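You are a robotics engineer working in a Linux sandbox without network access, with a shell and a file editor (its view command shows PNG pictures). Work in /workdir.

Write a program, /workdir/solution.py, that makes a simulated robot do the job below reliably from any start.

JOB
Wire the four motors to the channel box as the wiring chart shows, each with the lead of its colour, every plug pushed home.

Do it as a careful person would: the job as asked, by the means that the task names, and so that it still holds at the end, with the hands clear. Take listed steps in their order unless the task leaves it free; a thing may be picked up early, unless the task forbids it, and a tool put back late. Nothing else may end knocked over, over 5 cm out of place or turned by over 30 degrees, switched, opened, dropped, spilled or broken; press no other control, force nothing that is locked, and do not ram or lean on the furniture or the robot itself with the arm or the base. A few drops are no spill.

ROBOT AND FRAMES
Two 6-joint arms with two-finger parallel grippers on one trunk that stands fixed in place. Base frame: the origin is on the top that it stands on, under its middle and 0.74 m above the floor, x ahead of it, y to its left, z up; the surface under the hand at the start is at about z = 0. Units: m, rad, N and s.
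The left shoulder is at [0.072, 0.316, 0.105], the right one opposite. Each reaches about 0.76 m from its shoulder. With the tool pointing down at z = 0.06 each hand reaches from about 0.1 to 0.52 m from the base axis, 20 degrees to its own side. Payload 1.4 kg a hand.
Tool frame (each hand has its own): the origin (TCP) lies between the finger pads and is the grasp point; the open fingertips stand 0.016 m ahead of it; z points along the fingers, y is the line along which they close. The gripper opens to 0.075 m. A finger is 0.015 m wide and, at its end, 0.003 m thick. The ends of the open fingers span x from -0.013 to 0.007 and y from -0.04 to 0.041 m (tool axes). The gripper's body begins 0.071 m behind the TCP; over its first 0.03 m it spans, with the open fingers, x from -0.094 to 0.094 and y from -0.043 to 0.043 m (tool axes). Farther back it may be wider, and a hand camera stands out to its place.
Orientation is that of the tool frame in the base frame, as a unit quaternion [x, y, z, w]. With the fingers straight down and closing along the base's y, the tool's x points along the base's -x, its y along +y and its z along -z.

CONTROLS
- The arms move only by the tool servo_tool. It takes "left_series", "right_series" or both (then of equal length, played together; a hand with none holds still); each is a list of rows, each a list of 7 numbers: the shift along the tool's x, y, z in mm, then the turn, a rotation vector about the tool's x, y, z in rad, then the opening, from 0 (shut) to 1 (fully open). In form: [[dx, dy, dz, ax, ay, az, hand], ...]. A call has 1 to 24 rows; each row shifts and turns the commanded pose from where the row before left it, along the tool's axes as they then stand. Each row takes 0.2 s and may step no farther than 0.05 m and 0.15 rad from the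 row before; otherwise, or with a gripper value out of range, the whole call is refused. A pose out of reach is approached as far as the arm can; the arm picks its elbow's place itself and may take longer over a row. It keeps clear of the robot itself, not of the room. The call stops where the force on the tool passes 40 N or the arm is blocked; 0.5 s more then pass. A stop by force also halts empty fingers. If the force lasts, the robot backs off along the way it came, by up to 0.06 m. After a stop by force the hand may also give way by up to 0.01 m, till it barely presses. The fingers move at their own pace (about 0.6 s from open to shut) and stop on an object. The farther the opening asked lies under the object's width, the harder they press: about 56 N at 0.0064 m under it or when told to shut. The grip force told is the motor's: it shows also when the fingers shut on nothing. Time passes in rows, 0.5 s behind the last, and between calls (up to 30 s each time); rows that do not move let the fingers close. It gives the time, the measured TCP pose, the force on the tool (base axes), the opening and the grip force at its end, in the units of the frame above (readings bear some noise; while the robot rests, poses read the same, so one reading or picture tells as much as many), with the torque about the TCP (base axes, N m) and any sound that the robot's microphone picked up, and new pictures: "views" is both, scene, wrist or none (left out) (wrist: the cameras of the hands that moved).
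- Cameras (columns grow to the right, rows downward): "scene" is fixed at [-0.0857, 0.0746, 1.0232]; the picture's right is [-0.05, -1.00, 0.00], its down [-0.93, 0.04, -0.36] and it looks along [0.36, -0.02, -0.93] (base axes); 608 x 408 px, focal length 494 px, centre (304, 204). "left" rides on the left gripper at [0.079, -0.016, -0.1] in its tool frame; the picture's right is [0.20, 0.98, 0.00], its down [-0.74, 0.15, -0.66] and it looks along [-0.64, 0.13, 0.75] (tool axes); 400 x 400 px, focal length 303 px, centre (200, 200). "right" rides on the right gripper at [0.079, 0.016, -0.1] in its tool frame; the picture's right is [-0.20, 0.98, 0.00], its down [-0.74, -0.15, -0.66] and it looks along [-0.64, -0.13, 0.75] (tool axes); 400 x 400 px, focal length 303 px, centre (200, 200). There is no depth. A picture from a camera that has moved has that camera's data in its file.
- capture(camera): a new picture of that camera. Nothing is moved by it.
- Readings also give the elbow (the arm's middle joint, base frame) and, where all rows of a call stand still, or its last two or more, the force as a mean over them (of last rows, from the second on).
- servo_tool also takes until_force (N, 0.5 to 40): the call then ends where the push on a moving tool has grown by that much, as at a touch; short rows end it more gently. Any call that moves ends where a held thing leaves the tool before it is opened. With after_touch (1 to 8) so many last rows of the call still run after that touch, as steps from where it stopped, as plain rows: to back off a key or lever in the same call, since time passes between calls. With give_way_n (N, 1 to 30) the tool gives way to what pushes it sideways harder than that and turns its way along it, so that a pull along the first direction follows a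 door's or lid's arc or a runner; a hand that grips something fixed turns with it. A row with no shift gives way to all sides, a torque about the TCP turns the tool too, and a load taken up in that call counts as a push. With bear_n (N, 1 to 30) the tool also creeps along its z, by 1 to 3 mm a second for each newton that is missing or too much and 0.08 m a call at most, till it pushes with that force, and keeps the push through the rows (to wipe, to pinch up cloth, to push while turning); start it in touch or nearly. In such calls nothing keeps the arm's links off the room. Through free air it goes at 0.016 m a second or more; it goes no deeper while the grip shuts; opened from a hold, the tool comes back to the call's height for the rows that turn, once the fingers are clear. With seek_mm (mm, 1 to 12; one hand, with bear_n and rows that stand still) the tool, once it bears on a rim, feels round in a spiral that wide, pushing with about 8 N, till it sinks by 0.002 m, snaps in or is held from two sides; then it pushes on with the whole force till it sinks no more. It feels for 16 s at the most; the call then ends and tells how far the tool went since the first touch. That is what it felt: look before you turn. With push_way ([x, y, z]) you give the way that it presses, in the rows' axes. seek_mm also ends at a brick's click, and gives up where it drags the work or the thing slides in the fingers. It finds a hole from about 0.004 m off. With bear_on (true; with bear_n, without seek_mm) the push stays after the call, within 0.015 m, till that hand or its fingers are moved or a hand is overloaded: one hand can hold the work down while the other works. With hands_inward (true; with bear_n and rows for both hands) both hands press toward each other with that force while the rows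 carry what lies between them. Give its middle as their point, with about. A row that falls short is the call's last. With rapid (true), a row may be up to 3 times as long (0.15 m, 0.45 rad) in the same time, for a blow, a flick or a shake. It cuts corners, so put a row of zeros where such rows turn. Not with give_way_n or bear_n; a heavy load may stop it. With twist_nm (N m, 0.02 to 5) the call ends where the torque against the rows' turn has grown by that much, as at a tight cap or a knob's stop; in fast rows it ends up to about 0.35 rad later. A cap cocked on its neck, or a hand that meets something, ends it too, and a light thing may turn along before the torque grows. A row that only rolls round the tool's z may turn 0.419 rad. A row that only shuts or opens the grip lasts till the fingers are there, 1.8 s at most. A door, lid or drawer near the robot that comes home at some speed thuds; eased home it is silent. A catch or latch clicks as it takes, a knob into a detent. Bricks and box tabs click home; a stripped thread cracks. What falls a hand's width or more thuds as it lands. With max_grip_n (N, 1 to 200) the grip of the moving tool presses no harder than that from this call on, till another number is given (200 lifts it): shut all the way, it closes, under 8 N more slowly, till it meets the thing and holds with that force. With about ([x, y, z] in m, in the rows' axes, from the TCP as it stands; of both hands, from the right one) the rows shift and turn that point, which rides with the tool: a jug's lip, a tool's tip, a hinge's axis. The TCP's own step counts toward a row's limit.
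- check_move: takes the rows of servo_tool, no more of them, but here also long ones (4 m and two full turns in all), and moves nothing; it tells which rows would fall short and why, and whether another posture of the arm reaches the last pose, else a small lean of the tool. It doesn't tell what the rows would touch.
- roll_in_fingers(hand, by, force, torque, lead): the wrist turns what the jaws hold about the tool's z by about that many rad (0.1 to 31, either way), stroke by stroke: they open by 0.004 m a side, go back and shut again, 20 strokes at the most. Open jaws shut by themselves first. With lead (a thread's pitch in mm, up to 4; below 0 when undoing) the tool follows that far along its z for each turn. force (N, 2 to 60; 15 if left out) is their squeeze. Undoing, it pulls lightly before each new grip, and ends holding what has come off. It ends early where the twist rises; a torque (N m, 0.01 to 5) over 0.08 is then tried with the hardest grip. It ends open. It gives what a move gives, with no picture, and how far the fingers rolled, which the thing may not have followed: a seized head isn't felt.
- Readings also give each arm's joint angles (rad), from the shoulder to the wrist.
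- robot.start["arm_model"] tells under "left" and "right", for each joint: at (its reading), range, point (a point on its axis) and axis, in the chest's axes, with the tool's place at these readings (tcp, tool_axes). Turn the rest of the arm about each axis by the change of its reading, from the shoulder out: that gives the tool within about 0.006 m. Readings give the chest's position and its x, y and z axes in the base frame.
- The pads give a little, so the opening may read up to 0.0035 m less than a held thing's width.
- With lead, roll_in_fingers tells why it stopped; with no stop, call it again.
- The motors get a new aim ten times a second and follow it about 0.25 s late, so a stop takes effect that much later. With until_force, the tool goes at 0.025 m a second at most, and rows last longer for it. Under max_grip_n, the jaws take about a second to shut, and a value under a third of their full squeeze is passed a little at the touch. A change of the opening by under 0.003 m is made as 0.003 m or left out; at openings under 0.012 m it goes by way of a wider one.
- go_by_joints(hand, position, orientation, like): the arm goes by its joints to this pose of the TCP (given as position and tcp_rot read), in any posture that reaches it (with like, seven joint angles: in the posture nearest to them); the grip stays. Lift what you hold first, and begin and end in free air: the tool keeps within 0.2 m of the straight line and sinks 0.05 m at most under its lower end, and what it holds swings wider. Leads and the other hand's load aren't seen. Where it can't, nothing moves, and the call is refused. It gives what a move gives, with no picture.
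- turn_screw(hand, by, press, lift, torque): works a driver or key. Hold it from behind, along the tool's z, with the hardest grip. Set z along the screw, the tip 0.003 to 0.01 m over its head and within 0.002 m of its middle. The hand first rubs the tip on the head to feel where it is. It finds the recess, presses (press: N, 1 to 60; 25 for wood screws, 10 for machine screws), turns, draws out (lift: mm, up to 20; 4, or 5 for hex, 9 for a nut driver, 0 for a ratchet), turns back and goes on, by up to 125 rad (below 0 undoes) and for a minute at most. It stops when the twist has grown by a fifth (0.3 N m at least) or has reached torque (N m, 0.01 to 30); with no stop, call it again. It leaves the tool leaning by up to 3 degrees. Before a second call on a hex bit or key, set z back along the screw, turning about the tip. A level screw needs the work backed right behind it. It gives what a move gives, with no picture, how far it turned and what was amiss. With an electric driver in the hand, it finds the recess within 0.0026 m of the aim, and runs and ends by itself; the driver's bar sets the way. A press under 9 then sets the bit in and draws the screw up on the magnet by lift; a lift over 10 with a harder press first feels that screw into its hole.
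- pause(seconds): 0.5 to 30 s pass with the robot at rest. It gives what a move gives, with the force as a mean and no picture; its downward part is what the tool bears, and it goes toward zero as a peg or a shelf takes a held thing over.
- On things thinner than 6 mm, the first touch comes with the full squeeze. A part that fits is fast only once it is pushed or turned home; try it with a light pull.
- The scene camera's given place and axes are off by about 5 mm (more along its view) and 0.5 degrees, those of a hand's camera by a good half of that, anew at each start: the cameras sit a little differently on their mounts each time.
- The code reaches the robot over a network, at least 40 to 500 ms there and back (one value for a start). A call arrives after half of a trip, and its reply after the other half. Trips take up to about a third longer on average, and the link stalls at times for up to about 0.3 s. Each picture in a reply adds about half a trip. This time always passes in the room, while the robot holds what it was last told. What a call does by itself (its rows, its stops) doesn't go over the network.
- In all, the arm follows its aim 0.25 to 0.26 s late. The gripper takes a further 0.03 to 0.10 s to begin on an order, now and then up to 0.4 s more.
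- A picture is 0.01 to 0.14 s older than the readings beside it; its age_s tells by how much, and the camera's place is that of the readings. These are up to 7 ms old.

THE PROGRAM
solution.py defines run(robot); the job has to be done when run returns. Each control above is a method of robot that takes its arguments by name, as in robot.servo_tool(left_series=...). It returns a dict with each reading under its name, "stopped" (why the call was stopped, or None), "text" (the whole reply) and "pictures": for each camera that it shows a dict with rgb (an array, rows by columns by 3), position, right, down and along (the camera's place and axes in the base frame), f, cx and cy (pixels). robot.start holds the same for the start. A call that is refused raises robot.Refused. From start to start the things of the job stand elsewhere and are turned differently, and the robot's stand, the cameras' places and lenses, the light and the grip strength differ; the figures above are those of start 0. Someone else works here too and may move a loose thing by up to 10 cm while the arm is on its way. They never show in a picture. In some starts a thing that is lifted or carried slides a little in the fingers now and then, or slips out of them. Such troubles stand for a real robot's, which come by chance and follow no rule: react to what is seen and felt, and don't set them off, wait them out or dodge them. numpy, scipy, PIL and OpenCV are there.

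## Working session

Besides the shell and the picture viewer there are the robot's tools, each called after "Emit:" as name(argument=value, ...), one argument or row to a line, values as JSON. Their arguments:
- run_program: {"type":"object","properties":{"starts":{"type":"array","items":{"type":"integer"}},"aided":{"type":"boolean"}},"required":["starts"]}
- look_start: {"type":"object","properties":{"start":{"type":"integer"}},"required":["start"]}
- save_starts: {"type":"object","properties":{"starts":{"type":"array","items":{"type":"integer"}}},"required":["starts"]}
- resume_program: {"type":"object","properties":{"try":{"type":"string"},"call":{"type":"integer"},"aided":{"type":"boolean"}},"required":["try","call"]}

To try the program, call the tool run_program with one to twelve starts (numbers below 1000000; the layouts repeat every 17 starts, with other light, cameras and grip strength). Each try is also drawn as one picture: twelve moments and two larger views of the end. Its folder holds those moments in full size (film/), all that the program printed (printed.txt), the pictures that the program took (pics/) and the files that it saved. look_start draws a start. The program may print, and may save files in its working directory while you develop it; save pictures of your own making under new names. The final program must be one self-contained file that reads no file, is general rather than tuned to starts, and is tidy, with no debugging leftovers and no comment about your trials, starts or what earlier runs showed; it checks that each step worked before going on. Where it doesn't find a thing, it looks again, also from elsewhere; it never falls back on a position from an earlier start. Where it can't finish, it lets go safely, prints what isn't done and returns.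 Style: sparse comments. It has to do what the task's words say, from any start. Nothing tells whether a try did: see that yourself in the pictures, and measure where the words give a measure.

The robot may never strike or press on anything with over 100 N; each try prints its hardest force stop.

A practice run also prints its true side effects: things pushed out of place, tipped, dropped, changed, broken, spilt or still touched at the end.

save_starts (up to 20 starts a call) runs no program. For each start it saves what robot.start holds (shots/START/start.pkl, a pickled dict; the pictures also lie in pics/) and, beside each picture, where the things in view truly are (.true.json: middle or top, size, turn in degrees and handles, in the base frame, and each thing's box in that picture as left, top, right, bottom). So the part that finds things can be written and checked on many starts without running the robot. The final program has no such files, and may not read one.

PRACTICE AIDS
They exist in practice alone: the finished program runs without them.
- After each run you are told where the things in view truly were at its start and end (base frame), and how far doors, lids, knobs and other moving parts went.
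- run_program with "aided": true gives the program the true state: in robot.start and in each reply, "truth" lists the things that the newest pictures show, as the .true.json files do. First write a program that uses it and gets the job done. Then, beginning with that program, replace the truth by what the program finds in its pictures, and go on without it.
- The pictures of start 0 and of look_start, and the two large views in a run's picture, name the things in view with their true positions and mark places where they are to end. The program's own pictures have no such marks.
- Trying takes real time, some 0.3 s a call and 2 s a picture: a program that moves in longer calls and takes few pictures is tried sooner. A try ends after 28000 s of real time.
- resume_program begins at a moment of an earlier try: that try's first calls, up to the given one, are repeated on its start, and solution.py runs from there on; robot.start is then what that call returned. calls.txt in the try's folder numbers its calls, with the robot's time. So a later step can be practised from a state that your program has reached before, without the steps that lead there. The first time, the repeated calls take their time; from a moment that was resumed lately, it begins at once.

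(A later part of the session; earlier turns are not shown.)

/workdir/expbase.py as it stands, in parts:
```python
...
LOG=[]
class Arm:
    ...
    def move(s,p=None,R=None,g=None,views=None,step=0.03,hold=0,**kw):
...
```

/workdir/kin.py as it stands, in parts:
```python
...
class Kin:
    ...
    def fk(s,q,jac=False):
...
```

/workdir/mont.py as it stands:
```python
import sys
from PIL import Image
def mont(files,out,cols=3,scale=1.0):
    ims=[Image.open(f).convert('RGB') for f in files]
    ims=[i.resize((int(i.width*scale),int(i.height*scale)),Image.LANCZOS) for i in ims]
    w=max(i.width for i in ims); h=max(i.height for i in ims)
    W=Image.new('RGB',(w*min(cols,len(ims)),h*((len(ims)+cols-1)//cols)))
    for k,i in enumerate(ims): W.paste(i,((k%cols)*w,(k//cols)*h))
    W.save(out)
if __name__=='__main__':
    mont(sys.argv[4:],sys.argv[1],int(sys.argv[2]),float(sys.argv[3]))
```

Emit:
run_program(
  starts=[7],
  aided=true,
)

```text
start 7: the program ran to its end; ended at 90 s after 40 calls; force stops 0; side effects: none; picture: runs/004_start7/film.png
truly, at the start (base frame, m): blue lead middle [0.226, 0.173, 0.01]; blue plug middle [0.197, 0.279, 0.006], turned 28.0 degrees; blue plug middle [0.236, 0.284, 0.006], turned 15.0 degrees; red lead middle [0.275, -0.139, 0.01]; red plug middle [0.259, -0.03, 0.006], turned 20.0 degrees; red plug middle [0.299, -0.03, 0.006], turned 8.0 degrees; green lead middle [0.304, 0.077, 0.01]; green plug middle [0.283, 0.184, 0.006], turned 23.0 degrees; green plug middle [0.322, 0.186, 0.006], turned 11.0 degrees; black lead middle [0.219, -0.145, 0.01]; black plug middle [0.183, -0.041, 0.006], turned 31.0 degrees; black plug middle [0.223, -0.034, 0.006], turned 18.0 degrees; teal club t-shirt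 middle [0.319, -0.531, 0.032], its own corners (two of the hem, then the upper outer ends) [[0.315, -0.452, 0.001], [0.323, -0.524, 0.001], [0.221, -0.58, 0.001], [0.396, -0.476, 0.001]], the middle of its top edge [0.297, -0.615, 0.005], 20% lying open; motor test rig middle [0.445, 0.0, 0.045], turned -90.0 degrees; wiring chart middle [0.6, 0.0, 0.133], turned -90.0 degrees
truly, at the end (base frame, m): blue lead middle [0.226, 0.173, 0.01]; blue plug middle [0.197, 0.279, 0.006], turned 28.0 degrees; blue plug middle [0.236, 0.284, 0.006], turned 15.0 degrees; red lead middle [0.275, -0.139, 0.01]; red plug middle [0.259, -0.03, 0.006], turned 20.0 degrees; red plug middle [0.299, -0.03, 0.006], turned 8.0 degrees; green lead middle [0.304, 0.077, 0.01]; green plug middle [0.283, 0.184, 0.006], turned 23.0 degrees; black lead middle [0.219, -0.145, 0.01]; black plug middle [0.183, -0.041, 0.006], turned 31.0 degrees; black plug middle [0.223, -0.034, 0.006], turned 18.0 degrees; motor test rig middle [0.446, 0.0, 0.045], turned -90.0 degrees; wiring chart middle [0.6, 0.0, 0.133], turned -90.0 degrees; teal club t-shirt middle [0.319, -0.531, 0.032], its own corners (two of the hem, then the upper outer ends) [[0.315, -0.452, 0.001], [0.323, -0.524, 0.001], [0.221, -0.58, 0.001], [0.396, -0.476, 0.001]], the middle of its top edge [0.297, -0.615, 0.005], 20% lying open
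 F [6.9, -0.5, 2.6] 0.075 None 41.2 3.2
21 right 3 cmd [ 0.375 -0.22   0.13 ] err [ -2.9   0.4 -24.9] [0.4 2.1 0.7] F [10.0, 2.5, 2.9] 0.075 None 43.0 2.3
22 right 4 cmd [ 0.365 -0.22   0.06 ] err [ -1.5  -4.8 -24. ] [-1.1  1.4 -1.4] F [7.8, 1.5, 1.2] 0.075 None 45.0 2.3
23 right 6 cmd [ 0.315 -0.22   0.1  ] err [  8.2   2.3 -17.2] [ 0.8 -0.7  1. ] F [6.5, 2.0, 1.8] 0.075 None 47.5 2.9
24 right 5 cmd [ 0.425 -0.22   0.17 ] err [ -0.9  -0.2 -19.5] [-0.3 -1.6 -0.8] F [-9.5, -1.3, -6.2] 0.075 None 49.8 2.6
25 right 4 cmd [ 0.375 -0.13   0.13 ] err [  1.7  -5.7 -20.5] [-0.7 -1.3  0.4] F [-7.2, -4.6, -4.1] 0.075 None 51.9 2.4
26 right 4 cmd [ 0.365 -0.13   0.06 ] err [ -2.2  -2.3 -26.1] [-0.3  2.4  0.9] F [7.6, 4.7, 1.1] 0.075 None 54.0 2.8
27 right 6 cmd [ 0.315 -0.13   0.1  ] err [  1.9  -5.  -21.2] [-1.1  0.6 -1.5] F [5.4, 3.9, 2.4] 0.075 None 56.4 3.0
28 right 5 cmd [ 0.425 -0.13   0.17 ] err [ -1.8   0.4 -18.3] [ 0.4 -0.9  0.9] F [-9.0, -4.4, -5.5] 0.075 None 58.7 2.5
29 right 4 cmd [ 0.375 -0.05   0.13 ] err [  3.1  -4.9 -17.8] [-0.1 -1.8  0.3] F [-9.7, -8.6, -4.9] 0.075 None 60.8 2.4
30 right 4 cmd [ 0.365 -0.05   0.06 ] err [  2.3  -7.3 -28.6] [-1.8  1.  -1.3] F [8.0, 5.9, 0.6] 0.075 None 62.9 2.6
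31 right 6 cmd [ 0.315 -0.05   0.1  ] err [ -1.5  -3.8 -35.9] [-1.   1.7  0.8] F [1.6, -0.5, -5.1] 0.075 None 65.4 3.2
32 right 5 cmd [ 0.425 -0.05   0.17 ] err [  1.2  -3.  -15.6] [ 0.2 -1.8 -1.1] F [-10.4, -7.5, -7.3] 0.075 None 67.7 2.9
33 right 4 cmd [0.375 0.03  0.13 ] err [  1.8  -4.1 -14.8] [ 0.1 -1.8  0.5] F [-9.7, -11.0, -5.9] 0.075 None 69.7 2.6
34 right 4 cmd [0.365 0.03  0.06 ] err [ -9.8  -5.7 -29.5] [-1.8  3.4  1.2] F [8.3, 9.6, 3.0] 0.0749 None 71.8 2.6
35 right 6 cmd [0.315 0.03  0.1  ] err [  4.8  -4.5 -27. ] [-1.7  0.4 -1.6] F [5.2, 8.5, 1.4] 0.075 None 74.2 3.2
36 right 5 cmd [0.425 0.03  0.17 ] err [  1.2  -1.3 -10.9] [ 0.3 -2.2  0.5] F [-9.7, -10.9, -7.8] 0.075 None 76.5 2.7
37 right 12 cmd [ 0.33 -0.3   0.17] err [ 10.5  -3.6 -22.8] [-0.9 -1.1 -1.9] F [7.4, -0.2, 2.5] 0.075 None 79.8 2.1
38 left 10 cmd [0.3  0.05 0.07] err [-4.8  9.  -9.3] [ 0.7  0.3 -0.8] F [-5.8, 7.3, -1.9] 0.0124 None 82.9 2.3
39 right 12 cmd [ 0.3  -0.1   0.12] err [  1.9  -5.6 -13.6] [-0.8 -0.6 -1.5] F [0.6, -1.0, 3.4] 0.075 None 86.5 3.7
40 right 2 cmd [ 0.3  -0.05  0.12] err [  0.   -8.2 -16.4] [-1.2 -0.7 -0.4] F [-3.4, -4.0, 0.2] 0.075 None 88.1 2.4
41 right 4 cmd [ 0.3  -0.12  0.2 ] err [  3.6  -2.6 -29.8] [-1.3  1.  -0.7] F [-1.7, 1.2, -5.0] 0.075 None 90.2 1.8
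```

```bash
cd /workdir; head -21 runs/004_start7/printed.txt | cut -c1-200; ls runs/004_start7/pics/*.png | tail -5; python3 mont.py v/a.png 3 1.3 $(ls runs/004_start7/pics/*right.png | tail -3)
```

```text
2 right 2 cmd [ 0.3996 -0.2929  0.1724] err [  0.7   0.3 -21.4] [-0.  -1.   0.1] F [-9.0, 0.0, -5.3] 0.075 None 1.1 1.1
3 left 2 cmd [0.3997 0.2923 0.1655] err [ 2.7 -0.3 -9.4] [-0.1 -1.8  0. ] F [-9.5, -0.5, -4.9] 0.075 None 2.2 1.0
4 left 3 cmd [0.375 0.22  0.13 ] err [ -3.6  -1.5 -14.6] [-0.8  1.7 -1.1] F [9.8, -1.5, 4.0] 0.075 None 4.0 1.8
5 left 4 cmd [0.365 0.22  0.06 ] err [ -2.8   0.2 -15.3] [-0.2  2.  -0.6] F [8.5, -1.9, 0.3] 0.075 None 6.0 2.2
6 left 6 cmd [0.315 0.22  0.1  ] err [ -0.3   1.2 -12.5] [0.6 1.  1.2] F [4.4, -4.0, 2.9] 0.075 None 8.5 2.8
7 left 5 cmd [0.425 0.22  0.17 ] err [-2.2 -5.2 -9.9] [-1.1 -1.4 -1.5] F [-8.5, 1.5, -5.7] 0.075 None 10.9 2.4
8 left 4 cmd [0.375 0.13  0.13 ] err [ -1.    3.7 -12.5] [-0.3 -1.3 -0.7] F [-7.7, 5.8, -5.5] 0.075 None 12.9 2.5
9 left 4 cmd [0.365 0.13  0.06 ] err [ -0.1   6.3 -18.2] [1.8 1.4 1.9] F [7.8, -4.1, 0.8] 0.075 None 15.1 2.9
10 left 6 cmd [0.315 0.13  0.1  ] err [  2.6  -4.1 -17.6] [-0.6  0.4 -1. ] F [5.2, -3.4, 0.0] 0.075 None 17.5 2.8
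11 left 5 cmd [0.425 0.13  0.17 ] err [  1.1   0.2 -10.2] [-0.2 -2.   0.9] F [-9.5, 4.3, -6.2] 0.075 None 19.8 2.6
12 left 4 cmd [0.375 0.05  0.13 ] err [ 2.   3.6 -9.7] [ 0.2 -1.9 -0.6] F [-10.1, 8.4, -6.0] 0.075 None 22.0 2.4
13 left 4 cmd [0.365 0.05  0.06 ] err [ -6.    2.  -22.1] [ 1.1  3.  -1.3] F [8.0, -6.3, 2.0] 0.0749 None 24.1 2.6
14 left 6 cmd [0.315 0.05  0.1  ] err [  3.1   2.5 -15.5] [1.5 0.4 1.7] F [4.9, -6.2, 1.8] 0.075 None 26.5 2.9
15 left 5 cmd [0.425 0.05  0.17 ] err [ 2.2  1.1 -5.3] [ 0.3 -2.2 -0.6] F [-10.3, 8.7, -6.8] 0.075 None 28.7 3.1
16 left 4 cmd [ 0.375 -0.03   0.13 ] err [ 5.1  4.  -6.4] [-0.4 -2.1 -0.7] F [-11.3, 13.1, -7.3] 0.075 None 30.9 2.7
17 left 4 cmd [ 0.365 -0.03   0.06 ] err [ -4.    7.1 -24.6] [2.  2.8 1.5] F [7.9, -9.4, 0.4] 0.075 None 32.9 2.9
18 left 6 cmd [ 0.315 -0.03   0.1  ] err [ -1.6   0.6 -22.5] [ 0.1  1.1 -0.7] F [-0.6, 5.3, -5.0] 0.075 None 35.4 3.6
19 left 5 cmd [ 0.425 -0.03   0.17 ] err [ 5.4  0.8 -5.8] [-1.  -2.5  1.2] F [-7.8, 7.1, -3.6] 0.075 None 37.8 2.8
20 left 12 cmd [0.33 0.3  0.17] err [  8.8   2.9 -13.5] [ 0.8 -1.   1.1] F [6.9, -0.5, 2.6] 0.075 None 41.2 3.2
21 right 3 cmd [ 0.375 -0.22   0.13 ] err [ -2.9   0.4 -24.9] [0.4 2.1 0.7] F [10.0, 2.5, 2.9] 0.075 None 43.0 2.3
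22 right 4 cmd [ 0.365 -0.22   0.06 ] err [ -1.5  -4.8 -24. ] [-1.1  1.4 -1.4] F [7.8, 1.5, 1.2] 0.075 None 45.0 2.3
runs/004_start7/pics/044_right.png
runs/004_start7/pics/046_right.png
runs/004_start7/pics/050_right.png
runs/004_start7/pics/052_right.png
runs/004_start7/pics/053_right.png
```

View /workdir/v/a.png

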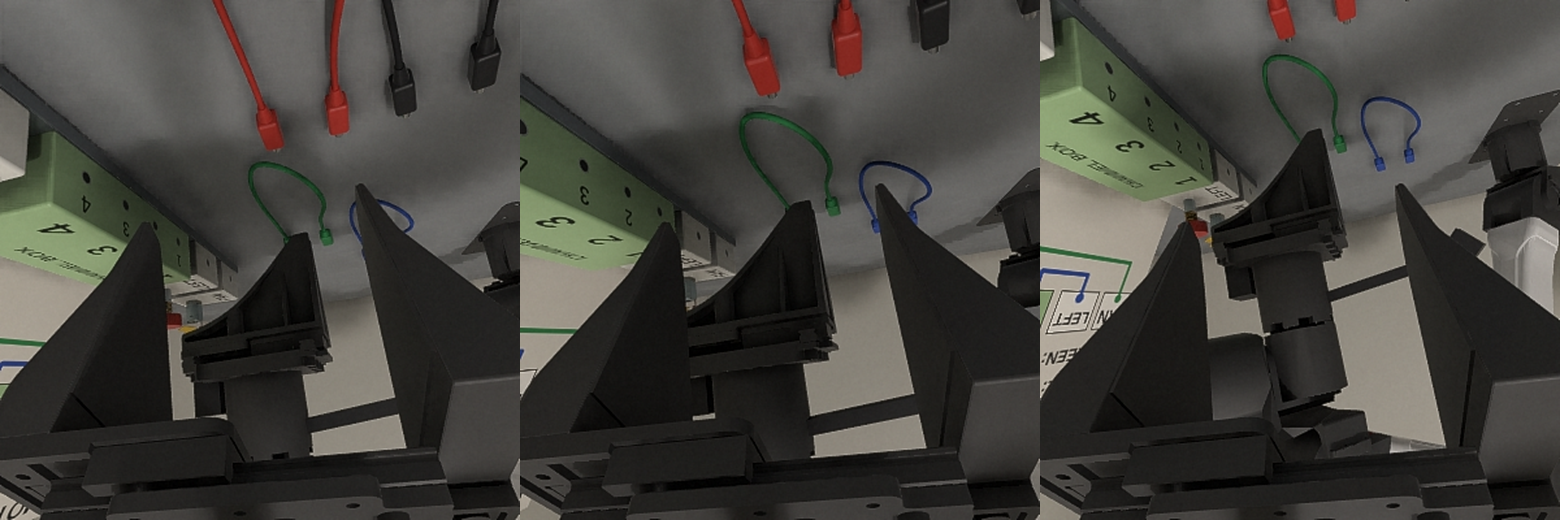

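```bash
cd /workdir; cat > an1.py <<'EOF'
from kin import *
import pickle,re,sys
np.set_printoptions(precision=2,suppress=True,linewidth=200)
st=pickle.load(open('shots/7/start.pkl','rb'))
K={h:Kin(st,h) for h in ('left','right')}
Kp=np.array([80,80,80,10,10,10.])
def implied(o,h):
    q=np.array(o[h+'_joint angles'])[J]; p,R,Jm,_=K[h].fk(q,True)
    tau=Jm.T@np.r_[o[h+'_force'],o[h+'_wrist_torque']]
    return tau,K[h].fk(q-tau/Kp)[0]-p
for run,off in (('003_start7',0),('004_start7',1)):
    L=pickle.load(open(f'runs/{run}/log.pkl','rb'))[off:]
    lines=[l for l in open(f'runs/{run}/printed.txt') if ' cmd ' in l]
    for k,(o,l) in enumerate(zip(L,lines)):
        if off==0 and 3<k<28 and k%3: continue
        h='left' if 'left' in l else 'right'
        err=np.array([float(x) for x in re.search(r'err \[(.*?)\]',l).group(1).split()])
        tau,d=implied(o,h)
        print(h,err,'tau',tau,'cmd offset',err+d*1000)
EOF
python3 an1.py
```

```text
left [-6.5  0.4 -0.3] tau [-0.38 -0.79 -2.07 -0.95  0.23 -0.19] cmd offset [-35.63   0.82 -10.75]
left [-2.5  0.4 -0.5] tau [-0.14 -0.65 -2.22 -1.19  0.02 -0.11] cmd offset [-36.89   6.4  -11.71]
left [-2.6  0.4 -0.6] tau [-0.1  -0.6  -2.1  -1.14  0.02 -0.09] cmd offset [-35.56   6.33 -11.24]
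left [-2.7  0.4 -0.7] tau [-0.04 -0.61 -2.03 -1.07 -0.   -0.14] cmd offset [-33.65   6.31 -11.16]
left [-3.   0.9 -0.5] tau [-0.27 -0.36 -1.23 -0.6   0.16 -0.17] cmd offset [-21.26   0.69  -7.28]
left [-3.9  0.4 -0.7] tau [-0.33  0.03 -0.23 -0.08  0.18 -0.18] cmd offset [-7.28 -3.66 -1.69]
left [-3.9 -1.6 -0.8] tau [ 0.05 -0.16 -0.61 -0.31 -0.1  -0.04] cmd offset [-12.36   2.07  -4.33]
left [-3.4 -3.3 -0.9] tau [ 0.34 -0.28 -0.71 -0.28 -0.31  0.08] cmd offset [-10.54   5.1   -4.89]
left [-3.3 -2.3 -3.5] tau [ 0.35  0.39  0.59  0.12 -0.33  0.1 ] cmd offset [2.19 3.67 0.32]
left [-3.1 -2.4 -6.2] tau [ 0.11  0.89  1.31  0.27 -0.17  0.06] cmd offset [ 6.86 -1.11  2.29]
left [-2.8 -2.6 -3.2] tau [ 0.22  0.26  0.06 -0.19 -0.23  0.07] cmd offset [-6.34  3.18 -2.89]
left [-2.7 -2.3 -0.2] tau [ 0.04  0.05 -0.65 -0.55 -0.09  0.05] cmd offset [-17.21   2.85  -3.91]
left [-3.6 -0.4  5.2] tau [-0.33 -0.91 -0.65  0.26  0.15 -0.22] cmd offset [-2.4  -6.62  0.73]
left [-0.7 -3.8  2.7] tau [-0.62  1.26  3.55  2.37  0.12 -0.42] cmd offset [ 39.64 -59.29  43.92]
left [-1.6 -1.5  2.5] tau [-0.24  0.88  2.79  1.93 -0.04 -0.31] cmd offset [ 34.44 -44.17  32.85]
left [-1.5 -1.6  2.6] tau [-0.49  1.14  2.86  1.86  0.05 -0.35] cmd offset [ 31.55 -45.49  33.84]
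left [ 7.7 -4.3 -0.7] tau [ 0.47 -0.84 -3.02 -2.12 -0.01  0.3 ] cmd offset [-48.31  27.57  -3.27]
left [-0.6  5.   3.6] tau [-0.11 -0.75 -1.82 -0.77  0.41  0.07] cmd offset [-27.68  12.41  -1.07]
right [  0.7   0.3 -21.4] tau [ 0.08  1.16  2.71  1.83 -0.   -0.02] cmd offset [ 50.94   0.46 -10.79]
left [ 2.7 -0.3 -9.4] tau [ 0.29  0.93  2.66  1.96 -0.09 -0.03] cmd offset [55.91  1.93  1.55]
left [ -3.6  -1.5 -14.6] tau [-0.21 -0.97 -3.28 -2.25 -0.02 -0.04] cmd offset [-65.98  12.92 -17.22]
left [ -2.8   0.2 -15.3] tau [ 0.04 -0.44 -2.71 -1.94 -0.02  0.07] cmd offset [-59.11  18.19 -25.01]
left [ -0.3   1.2 -12.5] tau [ 0.5  -0.63 -2.23 -1.3  -0.31  0.24] cmd offset [-34.41  19.61 -33.58]
left [-2.2 -5.2 -9.9] tau [ 0.3   1.42  3.47  2.29 -0.2  -0.13] cmd offset [ 54.79 -14.74  34.88]
left [ -1.    3.7 -12.5] tau [-0.44  1.57  3.53  2.19  0.3  -0.34] cmd offset [ 50.86 -32.59  16.39]
left [ -0.1   6.3 -18.2] tau [-0.19 -0.68 -2.93 -2.02  0.15  0.15] cmd offset [-55.53  34.21 -31.92]
left [  2.6  -4.1 -17.6] tau [ 0.09 -0.22 -1.83 -1.5  -0.02  0.18] cmd offset [-27.92  26.18 -29.05]
left [  1.1   0.2 -10.2] tau [-0.09  1.6   3.81  2.64 -0.   -0.06] cmd offset [ 58.81 -30.35  41.14]
left [ 2.   3.6 -9.7] tau [-0.09  1.93  4.22  3.09  0.27 -0.46] cmd offset [ 65.18 -52.54  32.94]
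left [ -6.    2.  -22.1] tau [ 0.01 -1.35 -3.53 -2.44  0.03  0.28] cmd offset [-61.6   52.28 -29.84]
left [  3.1   2.5 -15.5] tau [ 0.24 -0.61 -2.68 -1.79 -0.    0.24] cmd offset [-30.02  43.41 -38.27]
left [ 2.2  1.1 -5.3] tau [-0.55  1.96  4.29  3.46  0.2  -0.47] cmd offset [ 62.84 -55.5   61.24]
left [ 5.1  4.  -6.4] tau [-0.44  2.74  4.47  4.15  0.4  -0.65] cmd offset [ 70.9  -77.8   56.42]
left [ -4.    7.1 -24.6] tau [ 0.15 -0.91 -3.58 -2.88 -0.07  0.35] cmd offset [-58.47  72.25 -35.98]
left [ -1.6   0.6 -22.5] tau [-1.02  2.    2.52  1.15 -0.03 -0.26] cmd offset [ 11.95 -34.1    1.57]
left [ 5.4  0.8 -5.8] tau [-0.19  0.88  1.94  2.5   0.08 -0.18] cmd offset [ 45.01 -42.56  28.93]
left [  8.8   2.9 -13.5] tau [ 0.01 -0.48 -2.29 -1.85  0.04  0.16] cmd offset [-42.     2.77 -16.85]
right [ -2.9   0.4 -24.9] tau [ 0.08 -0.74 -3.22 -2.36 -0.14  0.01] cmd offset [-67.34 -17.81 -25.48]
right [ -1.5  -4.8 -24. ] tau [-0.25 -0.74 -2.81 -1.8   0.21  0.01] cmd offset [-57.4  -14.07 -37.64]
right [  8.2   2.3 -17.2] tau [ 0.09 -0.76 -2.59 -1.82 -0.02  0.2 ] cmd offset [-38.85 -21.82 -38.49]
right [ -0.9  -0.2 -19.5] tau [ 0.17  1.61  3.88  2.5  -0.06  0.03] cmd offset [60.9  12.97 30.9 ]
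right [  1.7  -5.7 -20.5] tau [-0.19  1.22  3.01  1.96  0.27 -0.29] cmd offset [49.07 25.98  2.37]
right [ -2.2  -2.3 -26.1] tau [ 0.26 -0.85 -3.05 -2.06 -0.09  0.19] cmd offset [-55.61 -38.3  -34.95]
right [  1.9  -5.  -21.2] tau [-0.02 -0.7  -2.55 -1.57  0.08  0.15] cmd offset [-35.91 -31.96 -44.58]
right [ -1.8   0.4 -18.3] tau [ 0.    1.49  3.65  2.56 -0.06 -0.23] cmd offset [55.86 29.57 30.02]
right [  3.1  -4.9 -17.8] tau [-0.28  1.64  4.02  3.04  0.28 -0.45] cmd offset [65.02 51.66 21.75]
right [  2.3  -7.3 -28.6] tau [-0.24 -0.82 -3.22 -2.28  0.17  0.16] cmd offset [-53.49 -49.23 -43.19]
right [ -1.5  -3.8 -35.9] tau [-0.42  1.57  1.13 -0.08 -0.15 -0.02] cmd offset [  0.84  -1.59 -24.95]
right [  1.2  -3.  -15.6] tau [-0.33  2.29  4.46  3.29  0.05 -0.19] cmd offset [62.55 47.36 51.04]
right [  1.8  -4.1 -14.8] tau [-0.25  2.32  3.94  3.51  0.31 -0.57] cmd offset [60.4  66.63 34.53]
right [ -9.8  -5.7 -29.5] tau [ 0.26 -2.18 -4.24 -3.08 -0.    0.41] cmd offset [-67.81 -77.29 -34.64]
right [  4.8  -4.5 -27. ] tau [ 0.39 -0.76 -3.19 -2.26 -0.07  0.31] cmd offset [-28.55 -62.48 -51.28]
right [  1.2  -1.3 -10.9] tau [-0.79  2.77  3.92  3.75  0.24 -0.5 ] cmd offset [53.62 66.77 62.7 ]
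right [ 10.5  -3.6 -22.8] tau [-0.16 -0.48 -2.41 -1.96  0.13  0.12] cmd offset [-43.45  -1.41 -26.17]
left [-4.8  9.  -9.3] tau [-0.19  1.15  3.17  2.27  0.32 -0.45] cmd offset [ 41.16 -41.29   6.19]
right [  1.9  -5.6 -13.6] tau [-0.48 -0.83 -0.91 -0.06  0.14  0.12] cmd offset [ -3.82  -4.45 -19.65]
right [  0.   -8.2 -16.4] tau [-0.16  0.07  1.42  1.25  0.2   0.17] cmd offset [23.58 13.21  2.4 ]
right [  3.6  -2.6 -29.8] tau [0.47 1.23 1.69 0.47 0.23 0.1 ] cmd offset [ 15.39   3.63 -14.35]
```

```bash
cd /workdir; cat > e3.py <<'EOF'
def run(robot):
    L=Arm(robot,'left'); Q=Arm(robot,'right')
    LOG.append(robot.start)
    p0=L.cp.copy(); q0=Q.cp.copy()
    L.move(); L.move(); 
    for k in range(2):
        L.move(p0+[0,0,0.05]); L.move(); L.move(p0+[0,0,0.1]);L.move(p0+[0,0,0.05]); L.move()
    print('other hand')
    Q.move(); Q.move(q0+[0,0,0.05]); Q.move(); Q.move(q0+[0,0,0.1]); Q.move(q0+[0,0,0.05])
    L.move(); L.move(p0+[0,0,0.1]); Q.move(); L.move(p0+[0,0,0.05]); L.move(p0+[0,0,0.1],hold=2);L.move(p0+[0,0,0.05],hold=2)
    L.move(p0+[0,0,0.1],hold=2);L.move(p0+[0,0,0.05],hold=2)
    L.move(p0+[0,0,0.1],views='wrist');L.move(p0+[0,0,0.05],views='wrist')
    L.move(p0+[0,0,0.1]); o=robot.pause(seconds=3); print(o['left_position']);L.move(p0+[0,0,0.05]); o=robot.pause(seconds=3); print(o['left_position'])
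    o=robot.check_move(left_series=[[0,0,0,0,0,0,1],[-400,0,0,0,0,0,1]]); print(o['text'])
    pickle.dump(LOG,open('log.pkl','wb'))
EOF
cat kin.py expbase.py e3.py > solution.py
```

```text
(no output)
```

Emit:
run_program(
  starts=[7],
)

```text
start 7: the program ran to its end; ended at 40 s after 32 calls; force stops 0; side effects: none; picture: runs/005_start7/film.png
truly, at the start (base frame, m): blue lead middle [0.226, 0.173, 0.01]; blue plug middle [0.197, 0.279, 0.006], turned 28.0 degrees; blue plug middle [0.236, 0.284, 0.006], turned 15.0 degrees; red lead middle [0.275, -0.139, 0.01]; red plug middle [0.259, -0.03, 0.006], turned 20.0 degrees; red plug middle [0.299, -0.03, 0.006], turned 8.0 degrees; green lead middle [0.304, 0.077, 0.01]; green plug middle [0.283, 0.184, 0.006], turned 23.0 degrees; green plug middle [0.322, 0.186, 0.006], turned 11.0 degrees; black lead middle [0.219, -0.145, 0.01]; black plug middle [0.183, -0.041, 0.006], turned 31.0 degrees; black plug middle [0.223, -0.034, 0.006], turned 18.0 degrees; teal club t-shirt middle [0.319, -0.531, 0.032], its own corners (two of the hem, then the upper outer ends) [[0.315, -0.452, 0.001], [0.323, -0.524, 0.001], [0.221, -0.58, 0.001], [0.396, -0.476, 0.001]], the middle of its top edge [0.297, -0.615, 0.005], 20% lying open; motor test rig middle [0.445, 0.0, 0.045], turned -90.0 degrees; wiring chart middle [0.6, 0.0, 0.133], turned -90.0 degrees
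truly, at the end (base frame, m): blue lead middle [0.226, 0.173, 0.01]; blue plug middle [0.197, 0.279, 0.006], turned 28.0 degrees; blue plug middle [0.236, 0.284, 0.006], turned 15.0 degrees; red lead middle [0.275, -0.139, 0.01]; red plug middle [0.259, -0.03, 0.006], turned 20.0 degrees; red plug middle [0.299, -0.03, 0.006], turned 8.0 degrees; green lead middle [0.304, 0.077, 0.01]; green plug middle [0.283, 0.184, 0.006], turned 23.0 degrees; green plug middle [0.322, 0.186, 0.006], turned 11.0 degrees; black lead middle [0.219, -0.145, 0.01]; black plug middle [0.183, -0.041, 0.006], turned 31.0 degrees; black plug middle [0.223, -0.034, 0.006], turned 18.0 degrees; teal club t-shirt middle [0.319, -0.531, 0.032], its own corners (two of the hem, then the upper outer ends) [[0.315, -0.452, 0.001], [0.323, -0.524, 0.001], [0.221, -0.58, 0.001], [0.396, -0.476, 0.001]], the middle of its top edge [0.297, -0.615, 0.005], 20% lying open; motor test rig middle [0.445, 0.0, 0.045], turned -90.0 degrees; wiring chart middle [0.6, 0.0, 0.133], turned -90.0 degrees
-5.9, 0.6, -5.3] 0.075 None 10.1 0.9
12 left 2 cmd [0.3997 0.2923 0.1655] err [ -7.4  -0.2 -59. ] [-0.1  1.7 -0. ] F [6.6, 0.2, 3.2] 0.075 None 11.2 1.1
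13 left 1 cmd [0.3997 0.2923 0.1655] err [ -2.4  -0.2 -60. ] [-0.   0.6 -0. ] F [8.4, -0.2, 3.0] 0.075 None 12.2 1.0
other hand
14 right 1 cmd [ 0.3996 -0.2929  0.1224] err [0.2 0.3 0. ] [0. 0. 0.] F [0.9, -0.3, -0.4] 0.075 None 13.1 0.8
15 right 2 cmd [ 0.3996 -0.2929  0.1724] err [  1.6   0.4 -20.1] [-0.  -1.4  0.1] F [-10.2, -0.4, -5.8] 0.075 None 14.3 0.9
16 right 1 cmd [ 0.3996 -0.2929  0.1724] err [  0.    0.6 -19.8] [-0. -1. -0.] F [-9.6, -0.4, -5.4] 0.075 None 15.3 0.7
17 right 2 cmd [ 0.3996 -0.2929  0.2224] err [  0.3   0.6 -69.6] [-0.  -1.1 -0. ] F [-4.0, -0.2, -2.2] 0.075 None 16.2 0.6
18 right 2 cmd [ 0.3996 -0.2929  0.1724] err [ -6.9   0.5 -70.2] [0.1 1.8 0. ] F [7.6, -0.4, 2.5] 0.075 None 17.4 1.1
19 left 1 cmd [0.3997 0.2923 0.1655] err [ -2.8  -0.1 -60.2] [-0.   0.6 -0. ] F [6.8, 0.1, 2.8] 0.075 None 18.3 0.7
20 left 2 cmd [0.3997 0.2923 0.2155] err [  4.7  -0.2 -62.7] [-0.1 -2.4  0. ] F [-6.6, 0.7, -4.7] 0.075 None 19.4 0.8
21 right 1 cmd [ 0.3996 -0.2929  0.1724] err [ -2.    0.7 -71.5] [0.  0.7 0. ] F [7.0, 0.0, 3.4] 0.075 None 20.4 0.8
22 left 2 cmd [0.3997 0.2923 0.1655] err [ -7.2  -0.8 -57.6] [-0.1  1.6 -0. ] F [6.8, -0.2, 4.1] 0.075 None 21.6 0.9
23 left 2 cmd [0.3997 0.2923 0.2155] err [ -0.7  -0.7 -60.5] [-0.1 -1.  -0.1] F [-6.5, 0.7, -5.3] 0.075 None 23.1 1.5
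24 left 2 cmd [0.3997 0.2923 0.1655] err [ -3.1  -0.8 -59.7] [-0.   0.7 -0.1] F [7.3, -0.2, 3.3] 0.075 None 24.7 1.0
25 left 2 cmd [0.3997 0.2923 0.2155] err [  0.2  -0.4 -60. ] [-0.1 -1.4  0. ] F [-7.6, 0.3, -4.9] 0.075 None 26.2 1.1
26 left 2 cmd [0.3997 0.2923 0.1655] err [ -2.1  -0.4 -57.5] [-0.   0.5 -0. ] F [5.2, -0.1, 3.6] 0.075 None 27.7 1.0
27 left 2 cmd [0.3997 0.2923 0.2155] err [  6.3  -0.5 -60. ] [-0.1 -2.9  0. ] F [-8.9, -0.1, -4.7] 0.075 None 28.9 1.9
28 left 2 cmd [0.3997 0.2923 0.1655] err [ -6.5   0.1 -57.3] [-0.1  1.4 -0. ] F [5.7, -0.4, 3.5] 0.075 None 30.1 1.4
29 left 2 cmd [0.3997 0.2923 0.2155] err [  4.9  -0.6 -62.1] [-0.1 -2.5  0. ] F [-6.4, 0.5, -5.9] 0.075 None 31.4 1.0
[0.3994, 0.2919, 0.1545]
30 left 2 cmd [0.3997 0.2923 0.1655] err [ -6.   -0.8 -55.2] [-0.   1.3 -0.1] F [5.3, -0.1, 4.3] 0.075 None 36.3 1.4
[0.3986, 0.2913, 0.1088]
left hand would fall short: row 2 (row 2: joint 4 at its end (1 is at the shoulder); short by 0.328 m and 0.0 rad; no clear posture reaches the last pose from here)
```

```bash
cd /workdir; head -12 runs/005*/printed.txt | cut -c1-200
```

```text
2 left 1 cmd [0.3997 0.2923 0.1155] err [ 0.1 -0.3  0. ] [ 0.  -0.1  0. ] F [-0.5, 0.0, 0.2] 0.075 None 0.9 0.8
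3 left 1 cmd [0.3997 0.2923 0.1155] err [ 0.1 -0.3  0. ] [ 0.  -0.1  0. ] F [0.2, 0.0, 0.2] 0.075 None 1.8 0.7
4 left 2 cmd [0.3997 0.2923 0.1655] err [  2.3  -0.8 -12.3] [-0.1 -1.7  0. ] F [-7.2, 0.5, -5.1] 0.075 None 3.0 1.1
5 left 1 cmd [0.3997 0.2923 0.1655] err [ -0.1  -0.6 -12. ] [-0.1 -1.1 -0.1] F [-7.5, -0.1, -5.6] 0.075 None 3.9 0.8
6 left 2 cmd [0.3997 0.2923 0.2155] err [ -0.3  -0.5 -61.8] [-0.1 -1.   0. ] F [-5.9, 0.6, -5.0] 0.075 None 4.9 0.7
7 left 2 cmd [0.3997 0.2923 0.1655] err [ -7.6  -0.1 -59.1] [-0.1  1.8 -0. ] F [7.1, -0.8, 3.4] 0.075 None 6.0 0.8
8 left 1 cmd [0.3997 0.2923 0.1655] err [ -2.9  -0.2 -60.3] [-0.1  0.7 -0. ] F [7.4, -0.3, 2.5] 0.075 None 7.0 1.0
9 left 1 cmd [0.3997 0.2923 0.1655] err [ -3.   -0.2 -60.3] [-0.1  0.7 -0. ] F [7.5, 0.0, 3.5] 0.075 None 7.9 0.8
10 left 1 cmd [0.3997 0.2923 0.1655] err [ -3.1  -0.2 -60.4] [-0.1  0.7 -0. ] F [7.3, 0.2, 3.5] 0.075 None 8.9 0.7
11 left 2 cmd [0.3997 0.2923 0.2155] err [  5.4  -0.6 -62.4] [-0.1 -2.5  0. ] F [-5.9, 0.6, -5.3] 0.075 None 10.1 0.9
12 left 2 cmd [0.3997 0.2923 0.1655] err [ -7.4  -0.2 -59. ] [-0.1  1.7 -0. ] F [6.6, 0.2, 3.2] 0.075 None 11.2 1.1
13 left 1 cmd [0.3997 0.2923 0.1655] err [ -2.4  -0.2 -60. ] [-0.   0.6 -0. ] F [8.4, -0.2, 3.0] 0.075 None 12.2 1.0
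```

```bash
cd /workdir; python3 -c "
import pickle,cv2,numpy as np
L=pickle.load(open('runs/004_start7/log.pkl','rb'))
P=[(h,o['pictures'][h]) for o in L[1:] if o.get('pictures') for h in o['pictures'] if h!='scene']
print(len(P))
sel=[2,4,6,10,18,23]
ims=[cv2.resize(P[i][1]['rgb'][::-1,::-1],None,fx=1.3,fy=1.3,interpolation=cv2.INTER_CUBIC) for i in sel]
cv2.imwrite('v/a.png',np.vstack([np.hstack(ims[:3]),np.hstack(ims[3:])])[...,::-1])
"
```

```text
35
```

View /workdir/v/a.png

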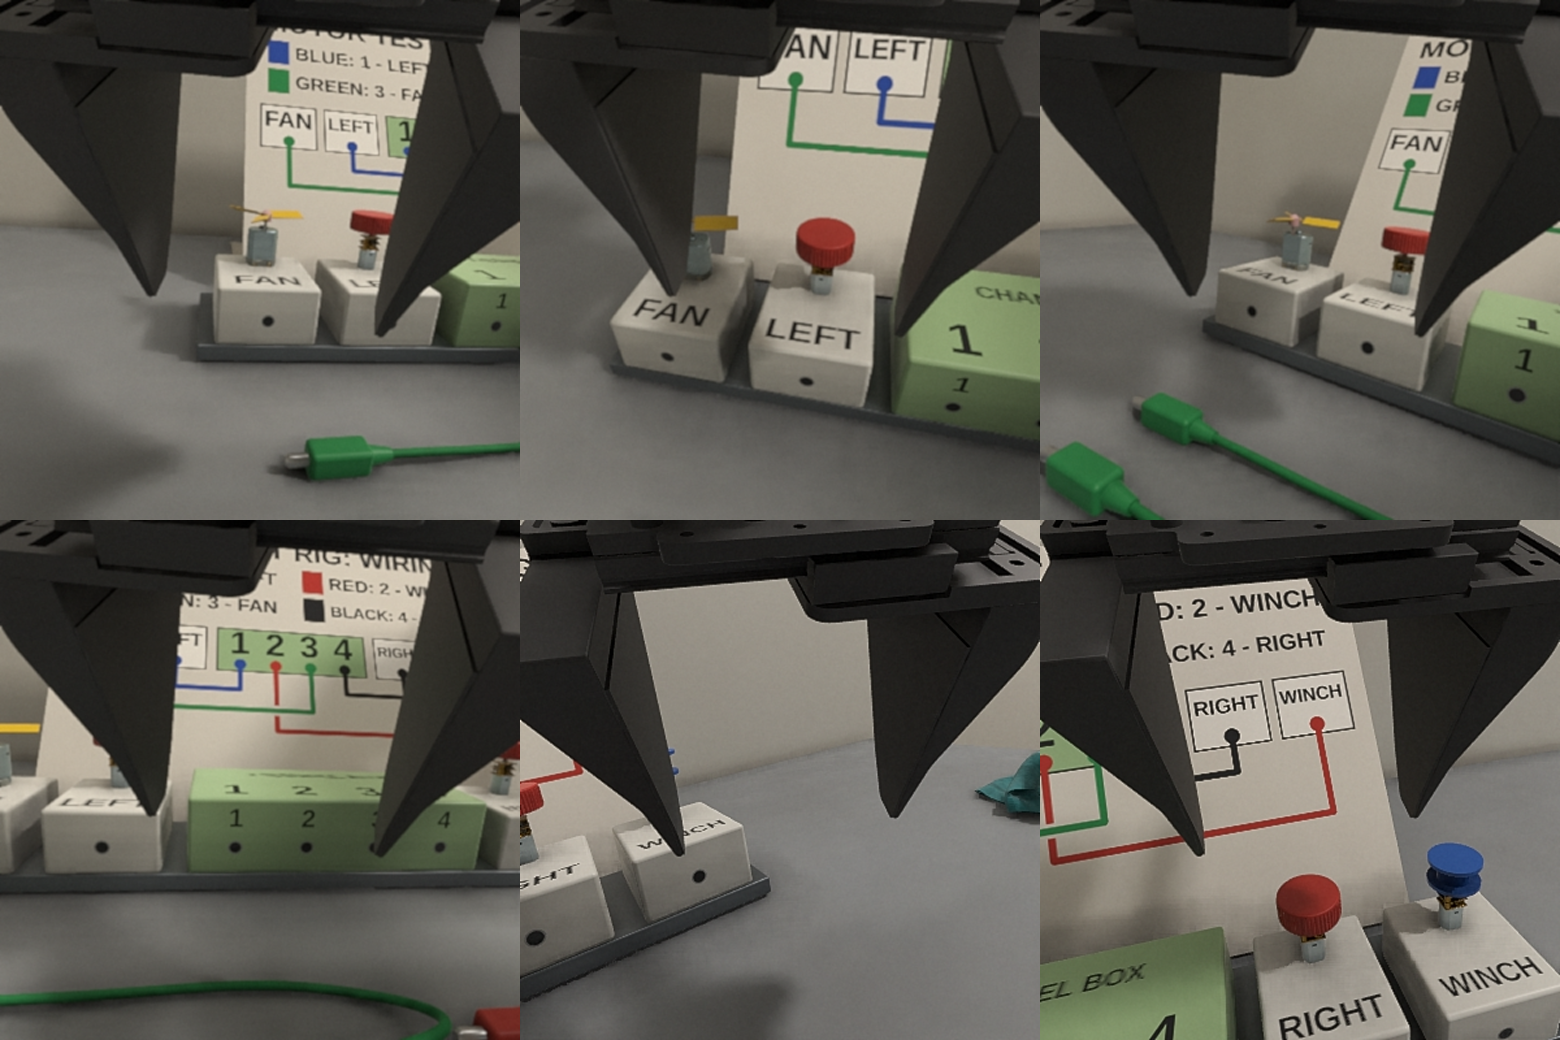

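```bash
cd /workdir; cat > vis.py <<'EOF'
import numpy as np, cv2, pickle, json
def project(c,P):
    d=np.asarray(P)-c['position']; z=d@c['along']
    return np.stack([c['cx']+c['f']*(d@c['right'])/z,c['cy']+c['f']*(d@c['down'])/z],-1)
def rectify(c,o,u,v,nu,nv,off=-0.5):
    P=np.array(o)+np.arange(nu)[None,:,None]*np.array(u)+np.arange(nv)[:,None,None]*np.array(v)
    m=(project(c,P)+off).astype(np.float32)
    return cv2.remap(c['rgb'],m[...,0],m[...,1],cv2.INTER_CUBIC)
def start(s): return pickle.load(open(f'shots/{s}/start.pkl','rb'))
def true(s,cam='scene'): return json.load(open(f'shots/{s}/pics/000_{cam}.true.json'))['things']
def save(f,im): cv2.imwrite(f,np.ascontiguousarray(im[...,::-1]) if im.ndim==3 else im)
EOF
python3 -c "
from vis import *
r=1/3000
a=rectify(start(3)['pictures']['scene'],[0.405,0.2+0.26,0.1],[0,-r,0],[0,0,-r],1560,330)
b=rectify(start(7)['pictures']['scene'],[0.5,0.26,0.042],[0,-r,0],[-r,0,0],1560,330)
c=rectify(start(12)['pictures']['scene'],[0.405,0.1+0.26,0.1],[0,-r,0],[0,0,-r],1560,330)
W=np.vstack([a,b,c])
for x in range(0,1560,60): W[:,x]=W[:,x]*0.7
for y in range(0,990,30): W[y]=W[y]*0.7
save('v/a.png',W)
"
```

```text
(no output)
```

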